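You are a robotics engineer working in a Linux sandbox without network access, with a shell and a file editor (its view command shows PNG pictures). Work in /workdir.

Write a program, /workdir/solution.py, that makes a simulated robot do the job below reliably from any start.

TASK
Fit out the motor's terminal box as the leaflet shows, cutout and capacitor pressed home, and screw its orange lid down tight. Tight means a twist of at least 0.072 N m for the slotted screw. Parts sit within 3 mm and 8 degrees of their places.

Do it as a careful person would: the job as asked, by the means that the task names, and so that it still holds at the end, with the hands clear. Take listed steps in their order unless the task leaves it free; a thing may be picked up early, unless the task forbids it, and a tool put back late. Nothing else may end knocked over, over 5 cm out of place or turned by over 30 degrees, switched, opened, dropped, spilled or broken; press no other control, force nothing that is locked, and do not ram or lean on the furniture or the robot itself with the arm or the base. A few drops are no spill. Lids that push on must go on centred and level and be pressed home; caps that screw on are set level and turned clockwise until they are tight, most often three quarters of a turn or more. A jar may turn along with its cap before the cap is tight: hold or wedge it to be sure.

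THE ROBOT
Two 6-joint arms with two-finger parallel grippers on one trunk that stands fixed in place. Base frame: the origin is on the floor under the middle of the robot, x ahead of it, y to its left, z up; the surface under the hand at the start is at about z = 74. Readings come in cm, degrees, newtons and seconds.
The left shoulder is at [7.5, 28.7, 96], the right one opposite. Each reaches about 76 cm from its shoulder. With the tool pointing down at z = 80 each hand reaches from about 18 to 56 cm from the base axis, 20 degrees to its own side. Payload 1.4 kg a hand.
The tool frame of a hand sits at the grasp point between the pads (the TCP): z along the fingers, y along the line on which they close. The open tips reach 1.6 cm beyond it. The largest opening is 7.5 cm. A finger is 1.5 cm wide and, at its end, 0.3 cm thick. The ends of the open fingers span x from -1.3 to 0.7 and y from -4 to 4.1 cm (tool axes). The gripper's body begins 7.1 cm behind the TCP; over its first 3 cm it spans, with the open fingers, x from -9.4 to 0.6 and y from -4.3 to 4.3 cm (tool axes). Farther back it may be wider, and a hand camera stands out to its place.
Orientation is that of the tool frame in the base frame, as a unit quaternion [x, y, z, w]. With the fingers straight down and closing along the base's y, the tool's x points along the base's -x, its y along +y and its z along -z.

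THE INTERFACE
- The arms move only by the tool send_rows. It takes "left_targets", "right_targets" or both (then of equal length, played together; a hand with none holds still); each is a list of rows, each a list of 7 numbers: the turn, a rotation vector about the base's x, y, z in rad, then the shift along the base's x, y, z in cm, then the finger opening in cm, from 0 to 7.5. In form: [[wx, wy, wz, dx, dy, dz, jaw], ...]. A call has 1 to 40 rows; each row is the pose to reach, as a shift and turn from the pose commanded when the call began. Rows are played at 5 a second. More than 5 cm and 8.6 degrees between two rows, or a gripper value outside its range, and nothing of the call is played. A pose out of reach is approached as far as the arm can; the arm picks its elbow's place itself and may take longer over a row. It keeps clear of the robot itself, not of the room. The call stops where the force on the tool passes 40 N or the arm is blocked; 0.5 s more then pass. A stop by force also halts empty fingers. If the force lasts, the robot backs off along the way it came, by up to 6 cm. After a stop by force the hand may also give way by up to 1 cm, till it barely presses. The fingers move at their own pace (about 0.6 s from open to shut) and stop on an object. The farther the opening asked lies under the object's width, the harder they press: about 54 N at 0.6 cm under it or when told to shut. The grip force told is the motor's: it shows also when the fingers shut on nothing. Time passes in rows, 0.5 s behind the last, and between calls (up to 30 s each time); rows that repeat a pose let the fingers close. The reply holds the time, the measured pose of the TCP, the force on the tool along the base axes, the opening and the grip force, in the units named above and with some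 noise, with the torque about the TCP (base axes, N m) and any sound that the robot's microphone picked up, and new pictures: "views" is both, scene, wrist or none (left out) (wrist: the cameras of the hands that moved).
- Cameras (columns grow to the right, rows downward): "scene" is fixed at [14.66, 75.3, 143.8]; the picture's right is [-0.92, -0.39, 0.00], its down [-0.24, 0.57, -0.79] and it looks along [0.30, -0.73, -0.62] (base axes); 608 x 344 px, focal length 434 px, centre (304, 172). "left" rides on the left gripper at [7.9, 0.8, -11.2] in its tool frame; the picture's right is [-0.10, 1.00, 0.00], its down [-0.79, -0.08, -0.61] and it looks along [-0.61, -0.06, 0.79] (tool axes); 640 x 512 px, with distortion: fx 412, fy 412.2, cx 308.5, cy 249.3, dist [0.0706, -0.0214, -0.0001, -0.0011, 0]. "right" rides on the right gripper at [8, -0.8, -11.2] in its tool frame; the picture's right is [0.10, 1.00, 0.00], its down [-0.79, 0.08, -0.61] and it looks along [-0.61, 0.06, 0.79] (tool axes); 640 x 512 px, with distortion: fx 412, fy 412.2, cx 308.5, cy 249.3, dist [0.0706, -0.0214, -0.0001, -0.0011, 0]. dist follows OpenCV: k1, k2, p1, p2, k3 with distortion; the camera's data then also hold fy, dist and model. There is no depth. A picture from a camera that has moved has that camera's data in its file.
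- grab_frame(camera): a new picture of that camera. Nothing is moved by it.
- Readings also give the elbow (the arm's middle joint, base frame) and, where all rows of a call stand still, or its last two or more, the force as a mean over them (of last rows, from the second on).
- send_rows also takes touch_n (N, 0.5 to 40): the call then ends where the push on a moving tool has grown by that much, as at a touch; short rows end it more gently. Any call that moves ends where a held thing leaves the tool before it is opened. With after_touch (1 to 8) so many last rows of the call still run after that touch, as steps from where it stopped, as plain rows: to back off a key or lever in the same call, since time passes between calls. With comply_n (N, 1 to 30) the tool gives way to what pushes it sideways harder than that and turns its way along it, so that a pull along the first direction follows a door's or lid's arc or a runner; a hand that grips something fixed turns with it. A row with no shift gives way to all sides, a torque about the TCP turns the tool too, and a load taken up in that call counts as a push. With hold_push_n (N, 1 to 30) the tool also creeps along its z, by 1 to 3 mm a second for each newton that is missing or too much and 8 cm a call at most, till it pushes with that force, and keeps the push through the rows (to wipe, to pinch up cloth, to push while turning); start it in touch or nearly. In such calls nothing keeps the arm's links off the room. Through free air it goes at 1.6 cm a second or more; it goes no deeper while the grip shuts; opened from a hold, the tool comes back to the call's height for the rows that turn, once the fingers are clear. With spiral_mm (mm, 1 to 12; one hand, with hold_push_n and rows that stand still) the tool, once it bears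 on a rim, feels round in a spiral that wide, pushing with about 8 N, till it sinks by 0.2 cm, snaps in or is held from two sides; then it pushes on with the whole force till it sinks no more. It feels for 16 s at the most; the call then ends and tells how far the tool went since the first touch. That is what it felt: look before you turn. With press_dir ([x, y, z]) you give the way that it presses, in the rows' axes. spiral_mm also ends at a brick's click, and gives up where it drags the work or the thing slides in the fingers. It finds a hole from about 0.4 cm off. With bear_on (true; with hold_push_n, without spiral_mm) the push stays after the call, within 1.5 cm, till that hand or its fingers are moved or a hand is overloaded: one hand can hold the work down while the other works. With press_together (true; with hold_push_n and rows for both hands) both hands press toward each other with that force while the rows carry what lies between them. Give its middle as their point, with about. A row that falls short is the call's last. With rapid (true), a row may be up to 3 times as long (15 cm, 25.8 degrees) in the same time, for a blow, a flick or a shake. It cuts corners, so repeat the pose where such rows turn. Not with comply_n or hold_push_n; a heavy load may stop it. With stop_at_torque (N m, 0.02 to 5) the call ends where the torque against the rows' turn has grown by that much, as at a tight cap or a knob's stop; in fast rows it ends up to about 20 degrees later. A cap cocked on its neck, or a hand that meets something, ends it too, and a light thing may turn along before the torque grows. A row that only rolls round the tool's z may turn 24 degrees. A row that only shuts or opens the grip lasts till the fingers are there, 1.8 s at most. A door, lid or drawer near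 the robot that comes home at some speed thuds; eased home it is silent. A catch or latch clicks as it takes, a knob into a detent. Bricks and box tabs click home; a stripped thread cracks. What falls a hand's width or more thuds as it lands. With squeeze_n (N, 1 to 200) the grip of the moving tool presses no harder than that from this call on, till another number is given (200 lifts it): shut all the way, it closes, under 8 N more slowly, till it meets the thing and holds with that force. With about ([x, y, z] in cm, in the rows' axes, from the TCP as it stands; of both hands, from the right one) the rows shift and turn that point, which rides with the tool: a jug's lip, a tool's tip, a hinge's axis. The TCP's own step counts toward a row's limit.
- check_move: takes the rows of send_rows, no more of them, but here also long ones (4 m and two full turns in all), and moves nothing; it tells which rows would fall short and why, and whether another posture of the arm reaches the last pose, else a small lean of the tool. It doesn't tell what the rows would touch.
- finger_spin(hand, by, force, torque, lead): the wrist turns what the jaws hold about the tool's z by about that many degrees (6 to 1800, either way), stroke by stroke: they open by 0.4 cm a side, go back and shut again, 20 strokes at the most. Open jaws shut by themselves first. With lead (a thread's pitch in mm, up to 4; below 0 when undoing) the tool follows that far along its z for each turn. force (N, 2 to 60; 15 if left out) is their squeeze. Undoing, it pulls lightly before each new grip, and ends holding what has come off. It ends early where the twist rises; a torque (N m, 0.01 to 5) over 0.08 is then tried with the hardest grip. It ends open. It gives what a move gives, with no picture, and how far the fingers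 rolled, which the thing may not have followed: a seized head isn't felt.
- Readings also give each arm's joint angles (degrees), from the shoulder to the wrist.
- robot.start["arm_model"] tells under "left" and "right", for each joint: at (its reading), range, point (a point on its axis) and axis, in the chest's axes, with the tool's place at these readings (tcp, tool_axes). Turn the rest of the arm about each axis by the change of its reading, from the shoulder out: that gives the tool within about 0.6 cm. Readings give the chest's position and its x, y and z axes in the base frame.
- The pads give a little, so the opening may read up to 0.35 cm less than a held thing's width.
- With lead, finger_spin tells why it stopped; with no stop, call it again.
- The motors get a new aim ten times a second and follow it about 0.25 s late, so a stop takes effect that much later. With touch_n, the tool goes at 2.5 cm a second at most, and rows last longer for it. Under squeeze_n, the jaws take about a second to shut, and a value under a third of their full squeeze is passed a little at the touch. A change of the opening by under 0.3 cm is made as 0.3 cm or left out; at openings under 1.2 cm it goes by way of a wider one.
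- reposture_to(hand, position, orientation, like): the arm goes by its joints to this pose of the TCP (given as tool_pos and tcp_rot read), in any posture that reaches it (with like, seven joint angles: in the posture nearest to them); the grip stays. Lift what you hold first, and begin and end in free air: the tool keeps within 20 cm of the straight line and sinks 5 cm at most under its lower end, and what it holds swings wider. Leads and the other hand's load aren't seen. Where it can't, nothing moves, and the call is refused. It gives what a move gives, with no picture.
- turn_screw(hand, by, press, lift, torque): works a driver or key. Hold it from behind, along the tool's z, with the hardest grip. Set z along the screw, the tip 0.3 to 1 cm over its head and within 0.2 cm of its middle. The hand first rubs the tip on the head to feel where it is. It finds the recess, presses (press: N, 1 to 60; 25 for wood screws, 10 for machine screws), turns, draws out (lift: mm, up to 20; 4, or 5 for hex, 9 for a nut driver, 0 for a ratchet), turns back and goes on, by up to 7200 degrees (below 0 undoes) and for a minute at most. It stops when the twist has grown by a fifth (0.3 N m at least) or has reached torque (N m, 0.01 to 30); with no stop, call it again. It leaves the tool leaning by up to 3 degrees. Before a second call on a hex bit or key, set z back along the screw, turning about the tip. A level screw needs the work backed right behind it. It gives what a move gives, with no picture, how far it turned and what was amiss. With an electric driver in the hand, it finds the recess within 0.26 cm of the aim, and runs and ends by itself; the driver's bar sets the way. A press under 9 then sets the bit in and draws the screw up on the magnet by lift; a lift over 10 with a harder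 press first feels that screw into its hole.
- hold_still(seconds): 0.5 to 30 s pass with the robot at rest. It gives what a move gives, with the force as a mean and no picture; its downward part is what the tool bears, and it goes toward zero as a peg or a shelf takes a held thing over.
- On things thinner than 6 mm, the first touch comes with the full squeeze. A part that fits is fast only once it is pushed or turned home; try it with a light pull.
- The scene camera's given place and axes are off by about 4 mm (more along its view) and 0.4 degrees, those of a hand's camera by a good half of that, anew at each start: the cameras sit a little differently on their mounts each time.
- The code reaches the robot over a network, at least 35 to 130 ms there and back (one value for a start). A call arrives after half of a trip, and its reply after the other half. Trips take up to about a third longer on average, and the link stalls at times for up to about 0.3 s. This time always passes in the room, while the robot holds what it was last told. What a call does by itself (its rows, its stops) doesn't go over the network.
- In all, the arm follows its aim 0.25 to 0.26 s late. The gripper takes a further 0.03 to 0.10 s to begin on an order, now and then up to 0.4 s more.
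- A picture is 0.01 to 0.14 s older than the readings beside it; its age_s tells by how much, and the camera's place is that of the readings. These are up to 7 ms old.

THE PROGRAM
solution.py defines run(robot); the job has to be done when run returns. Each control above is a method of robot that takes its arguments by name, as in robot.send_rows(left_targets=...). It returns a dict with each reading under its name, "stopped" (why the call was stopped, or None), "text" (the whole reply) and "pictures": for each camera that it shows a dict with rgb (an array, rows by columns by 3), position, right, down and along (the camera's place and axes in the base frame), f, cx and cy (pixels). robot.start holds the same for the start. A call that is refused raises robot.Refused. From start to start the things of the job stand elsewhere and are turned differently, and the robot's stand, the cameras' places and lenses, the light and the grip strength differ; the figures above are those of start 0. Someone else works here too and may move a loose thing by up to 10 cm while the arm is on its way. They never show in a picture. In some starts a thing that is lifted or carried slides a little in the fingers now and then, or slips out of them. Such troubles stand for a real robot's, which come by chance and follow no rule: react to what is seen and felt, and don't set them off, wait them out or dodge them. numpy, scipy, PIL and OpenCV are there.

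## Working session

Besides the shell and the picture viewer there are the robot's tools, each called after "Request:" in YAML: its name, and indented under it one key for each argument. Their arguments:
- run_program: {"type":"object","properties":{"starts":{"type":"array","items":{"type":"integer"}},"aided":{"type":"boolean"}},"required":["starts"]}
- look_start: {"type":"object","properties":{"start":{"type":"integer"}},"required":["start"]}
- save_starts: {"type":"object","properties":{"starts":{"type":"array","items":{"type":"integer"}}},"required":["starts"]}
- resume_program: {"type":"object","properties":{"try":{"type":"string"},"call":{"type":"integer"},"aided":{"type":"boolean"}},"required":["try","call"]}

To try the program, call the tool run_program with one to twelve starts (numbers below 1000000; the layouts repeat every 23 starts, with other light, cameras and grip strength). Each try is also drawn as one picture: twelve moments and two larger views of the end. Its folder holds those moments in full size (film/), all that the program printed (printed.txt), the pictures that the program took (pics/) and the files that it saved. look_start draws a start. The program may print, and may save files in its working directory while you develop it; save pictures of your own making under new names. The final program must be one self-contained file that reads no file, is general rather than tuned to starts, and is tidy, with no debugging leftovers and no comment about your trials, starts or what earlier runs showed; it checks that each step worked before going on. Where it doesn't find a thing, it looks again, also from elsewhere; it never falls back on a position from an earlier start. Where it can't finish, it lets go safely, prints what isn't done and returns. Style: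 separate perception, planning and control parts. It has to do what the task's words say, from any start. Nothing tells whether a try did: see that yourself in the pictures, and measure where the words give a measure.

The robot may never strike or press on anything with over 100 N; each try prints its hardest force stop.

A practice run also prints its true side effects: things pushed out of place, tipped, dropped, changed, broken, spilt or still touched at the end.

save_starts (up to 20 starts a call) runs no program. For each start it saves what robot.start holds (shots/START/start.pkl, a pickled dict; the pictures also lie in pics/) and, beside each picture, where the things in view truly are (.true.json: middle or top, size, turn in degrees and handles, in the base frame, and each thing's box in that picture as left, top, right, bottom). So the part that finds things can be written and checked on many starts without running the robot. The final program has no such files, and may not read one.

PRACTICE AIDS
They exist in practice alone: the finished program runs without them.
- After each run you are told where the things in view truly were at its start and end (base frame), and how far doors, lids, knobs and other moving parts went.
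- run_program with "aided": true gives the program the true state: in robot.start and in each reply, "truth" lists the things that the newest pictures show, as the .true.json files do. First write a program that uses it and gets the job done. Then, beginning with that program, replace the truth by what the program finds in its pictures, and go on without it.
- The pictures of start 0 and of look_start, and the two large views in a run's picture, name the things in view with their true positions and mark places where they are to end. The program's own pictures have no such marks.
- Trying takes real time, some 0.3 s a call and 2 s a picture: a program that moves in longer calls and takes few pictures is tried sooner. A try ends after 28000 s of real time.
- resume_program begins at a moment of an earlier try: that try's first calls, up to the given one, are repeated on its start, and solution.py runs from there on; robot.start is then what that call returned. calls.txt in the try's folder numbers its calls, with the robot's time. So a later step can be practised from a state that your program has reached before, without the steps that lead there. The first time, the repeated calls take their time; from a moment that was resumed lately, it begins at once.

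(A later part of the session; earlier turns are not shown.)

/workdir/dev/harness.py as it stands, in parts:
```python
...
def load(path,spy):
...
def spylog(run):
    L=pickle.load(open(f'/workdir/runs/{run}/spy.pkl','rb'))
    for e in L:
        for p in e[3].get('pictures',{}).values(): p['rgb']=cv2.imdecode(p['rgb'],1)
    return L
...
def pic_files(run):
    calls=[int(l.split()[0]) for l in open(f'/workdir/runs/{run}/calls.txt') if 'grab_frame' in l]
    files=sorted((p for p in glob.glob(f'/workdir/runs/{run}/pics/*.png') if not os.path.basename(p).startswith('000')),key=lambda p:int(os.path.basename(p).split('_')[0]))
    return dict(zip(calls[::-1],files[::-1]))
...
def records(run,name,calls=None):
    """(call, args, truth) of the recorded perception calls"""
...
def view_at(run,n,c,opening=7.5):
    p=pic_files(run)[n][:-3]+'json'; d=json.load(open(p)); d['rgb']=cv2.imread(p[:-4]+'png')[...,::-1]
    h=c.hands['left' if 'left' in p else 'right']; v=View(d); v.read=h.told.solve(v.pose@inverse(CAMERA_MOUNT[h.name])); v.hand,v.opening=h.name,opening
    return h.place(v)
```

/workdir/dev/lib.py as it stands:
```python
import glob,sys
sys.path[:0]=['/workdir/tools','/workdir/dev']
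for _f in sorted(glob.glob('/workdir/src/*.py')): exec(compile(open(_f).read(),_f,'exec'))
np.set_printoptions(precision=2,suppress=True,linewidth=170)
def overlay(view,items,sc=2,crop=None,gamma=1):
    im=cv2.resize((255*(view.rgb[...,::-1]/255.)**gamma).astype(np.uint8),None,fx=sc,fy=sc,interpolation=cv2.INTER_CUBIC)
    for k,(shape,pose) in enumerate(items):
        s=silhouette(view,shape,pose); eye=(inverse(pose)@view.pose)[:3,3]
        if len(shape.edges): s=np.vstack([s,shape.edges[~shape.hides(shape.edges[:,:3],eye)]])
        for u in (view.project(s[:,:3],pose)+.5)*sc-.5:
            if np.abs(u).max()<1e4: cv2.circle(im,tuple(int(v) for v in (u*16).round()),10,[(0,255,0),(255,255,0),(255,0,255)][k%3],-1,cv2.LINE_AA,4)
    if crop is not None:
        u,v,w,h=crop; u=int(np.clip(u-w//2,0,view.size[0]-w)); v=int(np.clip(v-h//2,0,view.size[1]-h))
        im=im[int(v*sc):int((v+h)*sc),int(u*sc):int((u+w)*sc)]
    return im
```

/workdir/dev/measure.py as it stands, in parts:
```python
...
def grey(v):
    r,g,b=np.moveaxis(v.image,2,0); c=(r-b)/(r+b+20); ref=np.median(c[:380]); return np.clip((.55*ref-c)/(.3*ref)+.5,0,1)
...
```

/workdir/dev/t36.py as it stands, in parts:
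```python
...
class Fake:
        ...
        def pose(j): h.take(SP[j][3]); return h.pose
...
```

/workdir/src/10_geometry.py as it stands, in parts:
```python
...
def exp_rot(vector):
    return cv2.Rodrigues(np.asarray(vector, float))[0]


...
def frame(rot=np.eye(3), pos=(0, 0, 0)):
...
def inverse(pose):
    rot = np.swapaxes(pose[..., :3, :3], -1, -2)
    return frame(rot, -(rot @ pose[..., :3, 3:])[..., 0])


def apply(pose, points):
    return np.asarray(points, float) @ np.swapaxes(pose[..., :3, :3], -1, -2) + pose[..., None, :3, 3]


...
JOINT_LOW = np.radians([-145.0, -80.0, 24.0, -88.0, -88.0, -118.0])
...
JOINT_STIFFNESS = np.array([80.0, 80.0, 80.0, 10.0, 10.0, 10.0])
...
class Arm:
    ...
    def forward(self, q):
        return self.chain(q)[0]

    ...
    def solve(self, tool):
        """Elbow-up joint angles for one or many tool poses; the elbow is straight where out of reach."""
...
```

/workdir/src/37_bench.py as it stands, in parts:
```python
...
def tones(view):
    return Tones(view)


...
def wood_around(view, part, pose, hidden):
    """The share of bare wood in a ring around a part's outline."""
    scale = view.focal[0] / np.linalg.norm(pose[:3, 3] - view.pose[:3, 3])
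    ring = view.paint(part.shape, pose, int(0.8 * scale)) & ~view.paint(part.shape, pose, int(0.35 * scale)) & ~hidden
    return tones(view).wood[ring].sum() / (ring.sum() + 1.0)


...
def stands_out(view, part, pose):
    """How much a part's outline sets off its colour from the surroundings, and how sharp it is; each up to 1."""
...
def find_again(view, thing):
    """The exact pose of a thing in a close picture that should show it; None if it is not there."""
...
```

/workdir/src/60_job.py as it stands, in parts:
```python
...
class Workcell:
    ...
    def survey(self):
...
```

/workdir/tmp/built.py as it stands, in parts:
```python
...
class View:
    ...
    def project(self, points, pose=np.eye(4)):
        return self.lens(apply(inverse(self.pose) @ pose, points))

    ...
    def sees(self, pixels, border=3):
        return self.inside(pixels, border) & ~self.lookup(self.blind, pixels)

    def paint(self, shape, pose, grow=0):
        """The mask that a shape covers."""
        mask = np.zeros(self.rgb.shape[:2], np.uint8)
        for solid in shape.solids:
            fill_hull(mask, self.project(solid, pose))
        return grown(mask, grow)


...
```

View /workdir/tmp/a.png

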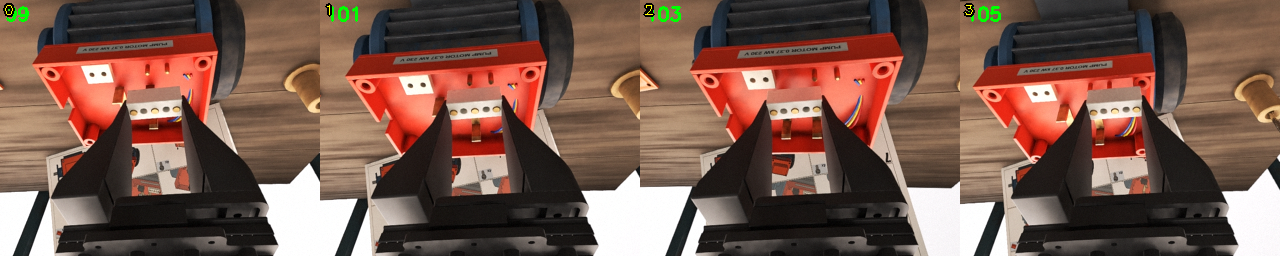

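```bash
cd /workdir/dev; python - <<'E'
from harness import *
L=spylog('085_start165'); c=load('/workdir/runs/085_start165/survey.ck',None); h=c.hands['left']
print(np.degrees(JOINT_LOW),np.degrees(h.arm.offsets),JOINT_STIFFNESS)
T=h.told.forward(h.command)
for n,k,kw,r,_ in L:
    if 62<n<=110 and 'left_targets' in kw:
        rows=np.array(kw['left_targets']); Ts=[frame(exp_rot(w[:3])@T[:3,:3],T[:3,3]+w[3:6]) for w in rows]; T=Ts[-1]
        if n>=97:
            q=np.degrees(h.told.solve(np.array(Ts)))
            print(n,T[:3,3],q[-1].round(),'read',r['left_tool_pos'],r['left_joint angles'],'elbows',q[:,2].round())
E
sed -n 110,192p ../src/10_geometry.py
```

```text
[-145.  -80.   24.  -88.  -88. -118.] [ 0.43 -0.38 -0.8   6.52  1.08 -0.02] [80. 80. 80. 10. 10. 10.]
97 [47.98  2.93 95.62] [-31.  45.  48.  69.   5.  47.] read [48.04, 3.01, 95.73] [30.8, 43.9, 0.0, 49.2, 68.4, 95.4, 47.1] elbows [112. 109. 106. 103.  99.  95.  92.  89.  85.  82.  79.  76.  72.  69.  66.  62.  59.  55.  52.  48.]
98 [47.15  0.55 92.84] [-34.  56.  33.  77.   4.  34.] read [48.14, -0.04, 93.12] [34.1, 55.9, 0.0, 32.9, 74.4, 94.2, 33.9] elbows [45. 41. 38. 35. 34. 33. 33. 33. 33. 33.]
100 [47.66  0.07 91.64] [-34.  59.  30.  77.   4.  34.] read [48.51, -0.4, 91.58] [34.2, 58.3, 0.0, 31.8, 73.6, 94.0, 33.7] elbows [32. 30.]
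102 [47.85 -0.03 91.53] [-34.  60.  29.  77.   4.  34.] read [49.22, -2.06, 91.69] [34.9, 60.3, 0.0, 28.4, 72.1, 93.0, 33.8] elbows [28. 28. 28. 28. 28. 28. 28. 28. 29. 29.]
104 [46.68  2.36 90.5 ] [-33.  48.  53.  65.   4.  32.] read [47.04, 1.98, 91.66] [32.9, 48.1, 0.0, 50.5, 65.8, 93.9, 32.2] elbows [35. 42. 49. 49. 49. 49. 49. 49. 50. 50. 51. 52. 52. 53. 53.]
106 [46.76  2.01 89.95] [-33.  49.  53.  64.   4.  32.] read [46.66, 1.71, 91.54] [33.4, 47.8, 0.0, 51.1, 65.7, 93.9, 32.4] elbows [49. 49. 49. 49. 49. 49. 49. 50. 51. 51. 52. 53. 53.]
108 [45.89  1.82 90.83] [-34.  47.  54.  65.   4.  33.] read [45.79, 1.7, 91.6] [34.0, 46.7, 0.0, 53.0, 65.9, 93.9, 33.0] elbows [50. 50. 50. 50. 50. 50. 51. 52. 52. 53. 53. 54. 54.]
110 [46.    1.61 90.85] [-34.  48.  53.  66.   4.  33.] read [45.92, 1.49, 91.64] [34.0, 47.4, 0.0, 51.7, 66.4, 93.8, 33.1] elbows [49. 49. 49. 49. 49. 49. 49. 50. 51. 51. 52. 53. 53.]
    return u @ vt


# ======================================================================================
# Kinematics of an arm. Joints: base turn, shoulder, elbow, wrist pitch, wrist yaw, roll.
# ======================================================================================

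ARM_BASE = {"left": np.array([6.0, 30.0, 96.0]), "right": np.array([6.0, -30.0, 96.0])}
SHOULDER_OUT, UPPER_ARM, WRIST_LINK = 2.0, 26.4, 7.41
FOREARM = np.array([-6.0, 0.0, 24.5])
WRIST_TO_TCP = np.array([4.4, 0.0, 16.62])
JOINT_LOW = np.radians([-145.0, -80.0, 24.0, -88.0, -88.0, -118.0])
JOINT_HIGH = np.radians([145.0, 118.0, 175.0, 88.0, 88.0, 118.0])
JOINT_STIFFNESS = np.array([80.0, 80.0, 80.0, 10.0, 10.0, 10.0])
LINK_WEIGHTS, UNSEEN_GIVE = (14.0, 10.0, 8.5, 8.0), 0.065


class Arm:
    """An arm's model: the readings' own, or one corrected by a shift of the base and offsets of the joints."""

    def __init__(self, name, base_shift=np.zeros(3), offsets=np.zeros(6)):
        self.name, self.base, self.offsets = name, ARM_BASE[name] + base_shift, offsets

    def chain(self, q):
        """The tool's pose, the joints' axes and a point on each, for one or many postures."""
        q = np.asarray(q, float)
        base = axis_turn(2, q[..., 0])
        shoulder = self.base + base[..., :, 0] * SHOULDER_OUT
        elbow = shoulder + (base @ axis_turn(1, q[..., 1]))[..., :, 2] * UPPER_ARM
        pitch_joint = elbow + base @ axis_turn(1, q[..., 1] + q[..., 2]) @ FOREARM
        pitched = base @ axis_turn(1, q[..., 1] + q[..., 2] + q[..., 3] - np.pi)
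        wrist = pitch_joint - pitched[..., :, 2] * WRIST_LINK
        yawed = pitched @ axis_turn(0, q[..., 4])
        rot = yawed @ axis_turn(2, q[..., 5]) @ DOWN
        side = base[..., :, 1]
        axes = np.stack([base[..., :, 2], side, side, side, pitched[..., :, 0], yawed[..., :, 2]], -2)
        points = np.stack([self.base + 0 * wrist, shoulder, elbow, pitch_joint, wrist, wrist], -2)
        return frame(rot, wrist + rot @ WRIST_TO_TCP), axes, points

    def forward(self, q):
        return self.chain(q)[0]

    def jacobian(self, q):
        """Rows: the tool's turn (rad), then the TCP's shift (cm), for each joint."""
        tool, axes, points = self.chain(q)
        return np.vstack([axes.T, np.cross(axes, tool[:3, 3] - points).T])

    def give(self, q, point, newtons):
        """How far the joints give when a point of the tool pushes down with this force."""
        _, axes, points = self.chain(q)
        return -newtons * np.cross(axes, point - points)[..., 2] / 100 / JOINT_STIFFNESS

    def error(self, q):
        """The true joint angles less those read: the offsets, and the links' sag under their own weight."""
        tool, _, points = self.chain(q)
        centres = [*(points[1:4] + points[2:5]) / 2, apply(tool, [(-3.5, 0, -11)])[0]]
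        sags = [self.give(q, c, w) * (np.arange(6) < n) for c, w, n in zip(centres, LINK_WEIGHTS, (2, 3, 4, 6))]
        return self.offsets + UNSEEN_GIVE * sum(sags)

    def solve(self, tool):
        """Elbow-up joint angles for one or many tool poses; the elbow is straight where out of reach."""
        rot = tool[..., :3, :3]
        wrist = tool[..., :3, 3] - rot @ WRIST_TO_TCP - self.base
        turn = np.arctan2(wrist[..., 1], wrist[..., 0])
        local = axis_turn(2, -turn) @ rot @ DOWN
        pitch = np.arctan2(local[..., 0, 2], local[..., 2, 2])
        out = np.hypot(wrist[..., 0], wrist[..., 1]) - SHOULDER_OUT + WRIST_LINK * np.sin(pitch)
        up = wrist[..., 2] + WRIST_LINK * np.cos(pitch)
        fore = np.linalg.norm(FOREARM)
        bend = np.arccos(np.clip((out**2 + up**2 - UPPER_ARM**2 - fore**2) / (2 * UPPER_ARM * fore), -1, 1))
        shoulder = np.arctan2(out, up) - np.arctan2(fore * np.sin(bend), UPPER_ARM + fore * np.cos(bend))
        elbow = bend + np.arctan2(-FOREARM[0], FOREARM[2])
        yaw = -np.arcsin(np.clip(local[..., 1, 2], -1, 1))
        roll = np.arctan2(local[..., 1, 0], local[..., 1, 1])
        return np.stack([turn, shoulder, elbow, pitch + np.pi - shoulder - elbow, yaw, roll], -1)

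    def limits(self):
        return JOINT_LOW + np.maximum(self.offsets, 0), JOINT_HIGH + np.minimum(self.offsets, 0)

    def room(self, q):
        """Degrees left to the nearest joint limit; negative where the posture is impossible."""
        low, high = self.limits()
        return np.degrees(np.minimum(q - low, high - q).min(-1))
```

```bash
cd /workdir; sed -n 140,152p runs/085_start172/log.txt | cut -c1-200;  sed -n 203,240p runs/085_start172/log.txt | cut -c1-200; grep -n "def cover_score" -A22 src/*.py; grep -h "PLAN.* \[ *1[3-9]\.[0-9]* *-3[0-9]\|PLAN.* \[ *2[01]\.[0-9]* *-3[0-9]" -A0 runs/0{57,58,59,6*,7*,8*}_start*/log.txt -H | cut -c6-200 | head -50
```

```text
  453 aim [0.15 0.06 0.29] off [0.   0.15 1.5 ] site 0.95 part 0.93 [0.06 1.38] (-4.2, -5.4, 1.0, 7, 81.0)
  455 aim [0.15 0.06 0.29] off [-0.14  0.11  0.8 ] site 0.97 part 0.92 [0.02 1.35] (-4.3, -5.5, 0.4, 0, 60.0)
[460 t=870] seated [-0.38  0.91  0.11  0.07  0.1   0.09] [(-4.4, -5.6, 0.4, 0, 59.0)]
CHECKPOINT s6 call 460 t=869.7
[460 t=870] ===== set screw 2
[464 t=877] PLAN screw [ 53.97 -33.04] rest 0 score 0.82 right stop [41.8 -3.9] lean 0 cost 2.8 ASKEW tilt -1 yaw -12 o 3.4 true ([53.5, -32.8, 74.3], 80, 127.0)
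 again [ 0.15  0.45 -0.25 -0.03]
  tips [0.39 0.43 1.07]
  tips [0.21 0.62 1.07]
  tips [0.09 0.35 1.07]
picked screw right w1.8 lean 0/0 cost 2.8 [0.01 0.52 1.15] [-0.1   0.55  1.15] 1.73
  grip change [0. 0. 0.] [0. 0. 0.] goal
[485 t=934] put down [41.7  -3.88]
[640 t=1313] LOST screw [ 16.77 -33.2 ] ([16.7, -34.9, 74.3], 80, -17.0)
[645 t=1326] stock [('screw', [16.0, -35.0])]
[650 t=1341] PLAN none screw [ 16.22 -34.9 ]
[652 t=1366] PLAN none screw [ 16.22 -34.9 ]
[654 t=1398] PLAN RAKE screw [ 16.22 -34.9 ] right cost 31.9 slack 0.7 lean 52 stroke [-1.61 -9.15  0.  ] tip [ 16.52 -32.52  74.75] true ([16.7, -34.9, 74.3], 80, -17.0)
 again [-0.74  0.1  -0.41  0.4 ]
  [667 t=1446.5] right hand out of reach, approached as far as the arm can: row 1 (row 1: the arm would meet the robot's body; short by 0.3 cm and 1.0 degrees)
[667 t=1446] TROUBLE a pose was out of the right arm's reach
Trying again: a pose was out of the right arm's reach.
  [668 t=1447.3] right hand out of reach, approached as far as the arm can: row 1 (row 1: the arm would meet the robot's body; short by 0.8 cm and 0.0 degrees)
[668 t=1447] TROUBLE a pose was out of the right arm's reach
[676 t=1463] LOST screw [ 14.73 -43.36] ([13.4, -37.3, 74.3], 80, -77.0)
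[678 t=1468] stock []
[681 t=1474] stock []
[684 t=1482] stock []
[684 t=1482] stock []
[684 t=1482] stock []
[721 t=1558] stock [('screw', [14.0, -38.0])]
[728 t=1579] LOST screw [ 13.8  -37.86] ([13.4, -37.3, 74.3], 80, -77.0)
[730 t=1581] stock []
[735 t=1596] stock []
[737 t=1598] stock [('screw', [14.0, -38.0])]
[743 t=1616] PLAN none screw [ 13.99 -38.44]
[745 t=1637] PLAN none screw [ 13.99 -38.44]
[750 t=1671] PLAN none screw [ 13.99 -38.44]
[755 t=1706] PLAN none screw [ 13.99 -38.44]
[755 t=1706] TROUBLE the screw lies where it cannot be gripped
CHECKPOINT s9 call 759 t=1743.5
[759 t=1744] ===== tighten the screw in hole 1
[759 t=1744] STROKES ('right', 180, -45)
 766 hold [0.09 0.11 0.14] 0.76 0.88 -> (175.0, False) [(0.4, 48), (0.4, 60)]
 774 hold [0.05 0.05 0.13] 0.76 0.81 -> (175.0, False) [(0.4, 48), (0.3, -112)]
 781 hold [0.05 0.05 0.15] 0.76 0.81 -> (175.0, False) [(0.4, 48), (0.3, -112)]
 788 hold [0.04 0.06 0.13] 0.76 0.81 -> (175.0, False) [(0.4, 48), (0.3, -112)]
[799 t=1858] head 0.29742538834948107 [(4.3, -5.5, 0.4, 0, 48.0), (-4.3, 5.5, 0.4, 0, -135.0), (-4.2, -5.4, 0.2, 0, 67.0)]
CHECKPOINT s10 call 799 t=1857.8
[799 t=1858] ===== tighten the screw in hole 4
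[803 t=1871] PLAN none screw [ 13.57 -37.7 ]
src/35_finding.py:105:def cover_score(view, shape, pose, region, reach):
src/35_finding.py-106-    """How well the shape, moved by up to reach pixels, fills a region and no more; and the moved pose."""
src/35_finding.py-107-    flat = view.project(shape.points, pose)
src/35_finding.py-108-    ring = int(np.clip(np.sqrt(np.ptp(flat, axis=0).prod()) / 8, 2, 8))
src/35_finding.py-109-    corner = np.floor(flat.min(0)).astype(int) - ring - 1
src/35_finding.py-110-    size = np.ceil(flat.max(0)).astype(int) + ring + 2 - corner
src/35_finding.py-111-    if size.max() > 600:
src/35_finding.py-112-        return -1.0, pose
src/35_finding.py-113-    mask = np.zeros(size[::-1], np.uint8)
src/35_finding.py-114-    for solid in shape.solids:
src/35_finding.py-115-        fill_hull(mask, view.project(solid, pose) - corner)
src/35_finding.py-116-    template = 2 * mask.astype(np.float32) - grown(mask, ring)
src/35_finding.py-117-    offset = np.float32([[1, 0, reach - corner[0]], [0, 1, reach - corner[1]]])
src/35_finding.py-118-    window = cv2.warpAffine(region, offset, tuple(int(s) for s in size + 2 * reach), flags=cv2.INTER_NEAREST)
src/35_finding.py-119-    _, score, _, at = cv2.minMaxLoc(cv2.matchTemplate(window, template, cv2.TM_CCORR))
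src/35_finding.py-120-    here = view.project(pose[None, :3, 3])
src/35_finding.py-121-    before, after = view.on_level(np.vstack([here, here + np.array(at) - reach]), pose[2, 3])
src/35_finding.py-122-    return score / np.abs(template).sum(), frame(pose[:3, :3], pose[:3, 3] + after - before)
067_start57/log.txt:[274 t=533] PLAN none screw [ 17.48 -36.23]
067_start57/log.txt:[278 t=571] PLAN none screw [ 17.48 -36.23]
067_start57/log.txt:[281 t=606] PLAN screw [ 17.48 -36.23] rest 0 score 0.62 right stop [46.89 -0.46] lean 34 cost 6.3 ASKEW tilt -2 yaw 7 o 2.5 true ([17.1, -36.5, 74.3], 80, 92.0)

070_start80/log.txt:[400 t=791] PLAN screw [ 17.36 -36.39] rest 0 score 0.65 right stop [41.89 -6.72] lean 34 cost 6.7 ASKEW tilt -1 yaw 12 o 2.5 true ([17.1, -36.5, 74.3], 80, 92.0)

074_start103/log.txt:[452 t=981] PLAN screw [ 17.41 -36.58] rest 0 score 0.60 right stop [41.89 -6.88] lean 24 cost 6.9 ASKEW tilt 23 yaw -3 o 2.5 true ([17.1, -36.5, 74.3], 80, 92.0)

074_start103/log.txt:[459 t=1014] PLAN screw [ 17.37 -36.67] rest 0 score 0.60 right stop [41.89 -6.88] lean 28 cost 7.5 ASKEW tilt 27 yaw -7 o 2.5 true ([17.1, -36.5, 74.3], 80, 92.0)

074_start103/log.txt:[466 t=1047] PLAN screw [ 17.36 -36.62] rest 0 score 0.60 right stop [41.89 -6.88] lean 24 cost 7.4 ASKEW tilt 23 yaw -5 o 2.5 true ([17.1, -36.5, 74.3], 80, 92.0)

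074_start103/log.txt:[473 t=1079] PLAN screw [ 17.39 -36.6 ] rest 0 score 0.60 right stop [41.89 -6.88] lean 26 cost 7.2 ASKEW tilt 25 yaw -6 o 2.5 true ([17.1, -36.5, 74.3], 80, 92.0)

074_start103/log.txt:[480 t=1113] PLAN screw [ 17.4  -36.68] rest 0 score 0.60 right stop [41.89 -6.88] lean 21 cost 7.0 ASKEW tilt 19 yaw 8 o 2.5 true ([17.1, -36.5, 74.3], 80, 92.0)

074_start103/log.txt:[487 t=1146] PLAN screw [ 17.38 -36.68] rest 0 score 0.60 right stop [41.89 -6.88] lean 23 cost 7.1 ASKEW tilt 21 yaw -1 o 2.5 true ([17.1, -36.5, 74.3], 80, 92.0)

074_start103/log.txt:[494 t=1175] PLAN screw [ 17.37 -36.51] rest 0 score 0.60 right stop [41.89 -6.88] lean 24 cost 7.2 ASKEW tilt 23 yaw -4 o 2.5 true ([17.1, -36.5, 74.3], 80, 92.0)

074_start103/log.txt:[501 t=1207] PLAN screw [ 17.31 -36.75] rest 0 score 0.60 right stop [41.89 -6.88] lean 26 cost 7.9 ASKEW tilt 25 yaw -4 o 2.5 true ([17.1, -36.5, 74.3], 80, 92.0)

074_start103/log.txt:[508 t=1239] PLAN screw [ 17.36 -36.47] rest 0 score 0.60 right stop [41.89 -6.88] lean 25 cost 7.3 ASKEW tilt 23 yaw -4 o 2.5 true ([17.1, -36.5, 74.3], 80, 92.0)

074_start103/log.txt:[515 t=1267] PLAN screw [ 17.38 -36.72] rest 0 score 0.60 right stop [41.89 -6.88] lean 27 cost 7.3 ASKEW tilt 26 yaw -6 o 2.5 true ([17.1, -36.5, 74.3], 80, 92.0)

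075_start126/log.txt:[523 t=989] PLAN screw [ 17.51 -36.74] rest 0 score 0.71 right stop [41.93 -6.8 ] lean 21 cost 6.7 ASKEW tilt 19 yaw 13 o 2.5 true ([17.1, -36.5, 74.3], 80, 92.0)

075_start126/log.txt:[547 t=1049] PLAN screw [ 17.41 -36.77] rest 0 score 0.71 right stop [41.93 -6.8 ] lean 34 cost 7.5 ASKEW tilt 6 yaw 13 o 2.5 true ([17.1, -36.5, 74.3], 80, 92.0)

075_start126/log.txt:[569 t=1106] PLAN RAKE screw [ 17.61 -37.31] right cost 14.5 slack 0.0 lean -40 stroke [1.04 5.91 0.  ] tip [ 16.9  -39.55  75.07] true ([17.2, -37.2, 74.3], 80, 111.0)

075_start126/log.txt:[590 t=1172] PLAN RAKE screw [ 17.66 -37.35] right cost 11.0 slack 0.0 lean 20 stroke [ 1.78 10.08  0.  ] tip [ 17.64 -39.61  74.68] true ([17.1, -37.0, 74.3], 80, 104.0)

075_start126/log.txt:[618 t=1261] PLAN screw [ 17.46 -37.56] rest 0 score 0.81 right stop [41.93 -6.8 ] lean 24 cost 5.9 ASKEW tilt 21 yaw 7 o 2.5 true ([17.1, -37.0, 74.3], 80, 104.0)

075_start126/log.txt:[635 t=1312] PLAN screw [ 17.54 -37.33] rest 0 score 0.81 right stop [41.93 -6.8 ] lean 21 cost 5.8 ASKEW tilt 20 yaw 9 o 2.5 true ([17.1, -37.0, 74.3], 80, 104.0)

075_start126/log.txt:[647 t=1352] PLAN screw [ 17.65 -37.3 ] rest 0 score 0.81 right stop [41.93 -6.8 ] lean 26 cost 5.2 ASKEW tilt 22 yaw 2 o 2.5 true ([17.1, -37.0, 74.3], 80, 104.0)

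075_start126/log.txt:[661 t=1392] PLAN screw [ 17.51 -37.23] rest 0 score 0.81 right stop [41.93 -6.8 ] lean 21 cost 5.9 ASKEW tilt 20 yaw 9 o 2.5 true ([17.0, -37.0, 74.3], 80, 105.0)

075_start126/log.txt:[680 t=1446] PLAN screw [ 17.52 -37.26] rest 0 score 0.81 right stop [41.93 -6.8 ] lean 27 cost 5.9 ASKEW tilt 23 yaw 0 o 2.5 true ([17.0, -37.0, 74.3], 80, 105.0)

075_start126/log.txt:[696 t=1495] PLAN RAKE screw [ 17.06 -36.72] right cost 7.0 slack 0.0 lean 41 stroke [ -2.09 -11.83   0.  ] tip [ 17.45 -34.48  74.35] true ([16.7, -36.6, 74.3], 80, -38.0)

075_start126/log.txt:[721 t=1576] PLAN RAKE screw [ 14.37 -39.98] right cost 12.6 slack 0.0 lean 43 stroke [ 6.68 11.57  0.  ] tip [ 13.01 -42.46  74.87] true ([14.1, -40.1, 74.3], 80, -46.0)

077_start149/log.txt:[341 t=612] PLAN RAKE screw [ 17.37 -36.49] right cost 13.6 slack 0.0 lean -40 stroke [ -1.88 -10.64   0.  ] tip [ 17.24 -35.65  75.17] true ([17.1, -36.5, 74.3], 80, 92.0)
grep: runs/057_start*/log.txt: No such file or directory
grep: runs/058_start*/log.txt: No such file or directory
grep: runs/059_start*/log.txt: No such file or directory
```

```bash
cd /workdir; sed -n 186,204p runs/085_start172/log.txt | cut -c1-200; cd dev; python - <<'E'
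from harness import *
run='085_start172'; c=load(f'/workdir/runs/{run}/s8.ck',None)
out=[]
for n in sorted(pic_files(run)):
    if 580<n<640:
        v=view_at(run,n,c); P=np.array([[17.1,-36.5,74.3]]); p=v.project(P)[0]
        if v.sees(p[None])[0] and apply(inverse(v.pose),P)[0,2]>0:
            print(n); out.append(cv2.resize(v.rgb[...,::-1],None,fx=.62,fy=.62))
cv2.imwrite('/workdir/tmp/a.png',np.hstack(out[:3]))
E
grep -n "PLATFORM *=" -B1 -A3 ../src/20_shapes.py
```

```text
picked screw right w0.88 lean -39/40 cost 9.3 [ 0.04 -0.    1.38] [0.08 0.01 1.37] 0.76
  grip change [-0. -0. -0.] [ 0.04  0.01 -0.01] goal
  593 aim [-0.02  0.04  0.32] off [-0.12 -0.17  3.12] site 0.99 part 0.89 [0.03 1.34] (4.3, -5.6, 2.7, 1, 47.0)
  595 aim [-0.02  0.04  0.32] off [-0.03 -0.18  2.26] site 1.00 part 0.95 [0.05 1.35] (4.4, -5.7, 1.8, 2, 47.0)
  597 aim [-0.02  0.04  0.32] off [ 0.49 -0.67  2.13] site 1.00 part 0.93 [0.05 1.35] (4.8, -6.1, 1.7, 1, 47.0)
  599 aim [-0.02  0.04  0.32] off [ 0.33 -0.1   1.75] site 1.00 part 0.95 [0.05 1.35] (4.7, -5.6, 1.3, 2, 47.0)
  601 aim [ 0.01 -0.04  0.28] off [ 0.05 -0.27  2.2 ] site 1.00 part 0.95 [0.05 1.35] (4.4, -5.7, 1.8, 1, 47.0)
  603 aim [ 0.01 -0.04  0.28] off [0.01 0.   1.11] site 0.99 part 0.93 [0.06 1.35] (4.4, -5.4, 0.7, 1, 47.0)
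  605 aim [ 0.01 -0.04  0.28] off [-0.02 -0.03  0.79] site 0.99 part 0.93 [0.09 1.37] (4.3, -5.5, 0.4, 0, 48.0)
[610 t=1180] seated [-0.11  1.14  0.16 -0.01  0.02  0.02] [(4.3, -5.5, 0.4, 0, 48.0), (-4.3, 5.5, 0.4, 0, -135.0), (-4.3, -5.5, 0.4, 0, 60.0)]
CHECKPOINT s8 call 610 t=1179.6
[610 t=1180] ===== set screw 4
[614 t=1187] stock [('screw', [16.0, -35.0])]
[618 t=1200] PLAN none screw [ 16.41 -35.26]
[620 t=1226] PLAN none screw [ 16.41 -35.26]
[622 t=1252] PLAN RAKE screw [ 16.41 -35.26] right cost 20.6 slack 0.7 lean 52 stroke [0.49 2.76 0.  ] tip [ 15.42 -37.34  74.72] true ([16.7, -35.3, 74.3], 80, -16.0)
 again [-0.69 -0.26 -0.14 -0.29]
[640 t=1313] LOST screw [ 16.77 -33.2 ] ([16.7, -34.9, 74.3], 80, -17.0)
[645 t=1326] stock [('screw', [16.0, -35.0])]
614
618
620
622
628
638
120-WALLS = Shape([cuboid(-BOX_X, BOX_X, -BOX_Y, BOX_Y, -BOX_HEIGHT, 0)], [label_edges(0.1)], 0.1)
121:PLATFORM = Shape([cuboid(-8, 16.3, -42, 42, 79.0, 86.8)])
122-
123-# A finger in the tool's frame: z, then the x of its two edges and its thickness at that z.
124-FINGER = np.array([(1.5, -0.52, 0.57, 0.25), (0.1, -1.85, 0.6, 0.49), (-1.3, -3.06, 0.6, 0.75), (-5.0, -5.7, 0.6, 2.3)])
```

View /workdir/tmp/a.png

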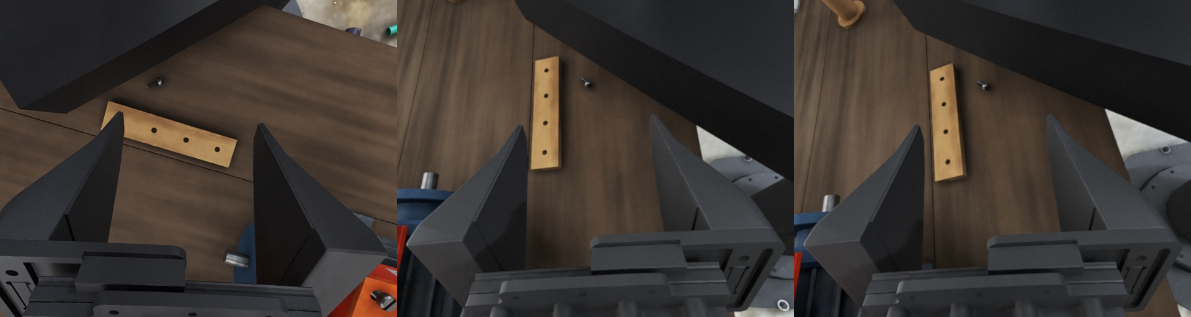

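```bash
cd /workdir/dev; cat > t43.py <<'E'
from harness import *
rows=[]
for run in ['085_start%d'%k for k in (162,167,168,169,170,172)]+['077_start140','077_start149']:
    for n,(v,th),tr in records(run,'find_again'):
        if th.part is not SCREW: continue
        d=min([np.linalg.norm(np.array(t['centre'][:2])-th.pose[:2,3]) for t in tr if 'slotted' in t['name']]+[99])
        p=find_again(v,th)
        if p is None: print(run,n,'None',round(d,1)); continue
        inner,outer=v.paint(SCREW.shape,p),v.paint(SCREW.shape,p,5)
        ring=tones(v).grey[outer&~inner&~v.blind].mean()
        rows.append((d>3,*stands_out(v,SCREW,p),ring,wood_around(v,SCREW,p,v.blind)))
        if d>3 or rows[-1][-1]<0.6 or ring>0.35: print(run,n,round(d,1),np.round(rows[-1],2))
R=np.array(rows,float); print(len(R)); print(np.percentile(R[R[:,0]==0],[0,5,50,95,100],axis=0).round(2))
E
python t43.py
```

```text
085_start169 1204 36.9 [1.   0.43 0.33 0.47 0.17]
085_start169 1246 34.5 [1.   0.54 0.48 0.32 0.  ]
085_start169 1285 None 33.2
085_start169 1295 33.3 [1.   0.29 0.34 0.49 0.01]
077_start140 530 0.8 [0.   0.24 0.79 0.64 0.03]
077_start140 707 0.9 [0.   0.24 0.79 0.63 0.01]
077_start149 542 0.5 [0.   0.51 0.37 0.02 0.37]
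077_start149 582 0.5 [0.   0.5  0.51 0.25 0.59]
077_start149 610 None 0.3
125
[[0.   0.17 0.24 0.01 0.01]
 [0.   0.33 0.4  0.02 0.64]
 [0.   0.6  0.65 0.08 1.  ]
 [0.   0.81 0.84 0.26 1.  ]
 [0.   0.87 0.93 0.64 1.  ]]
```

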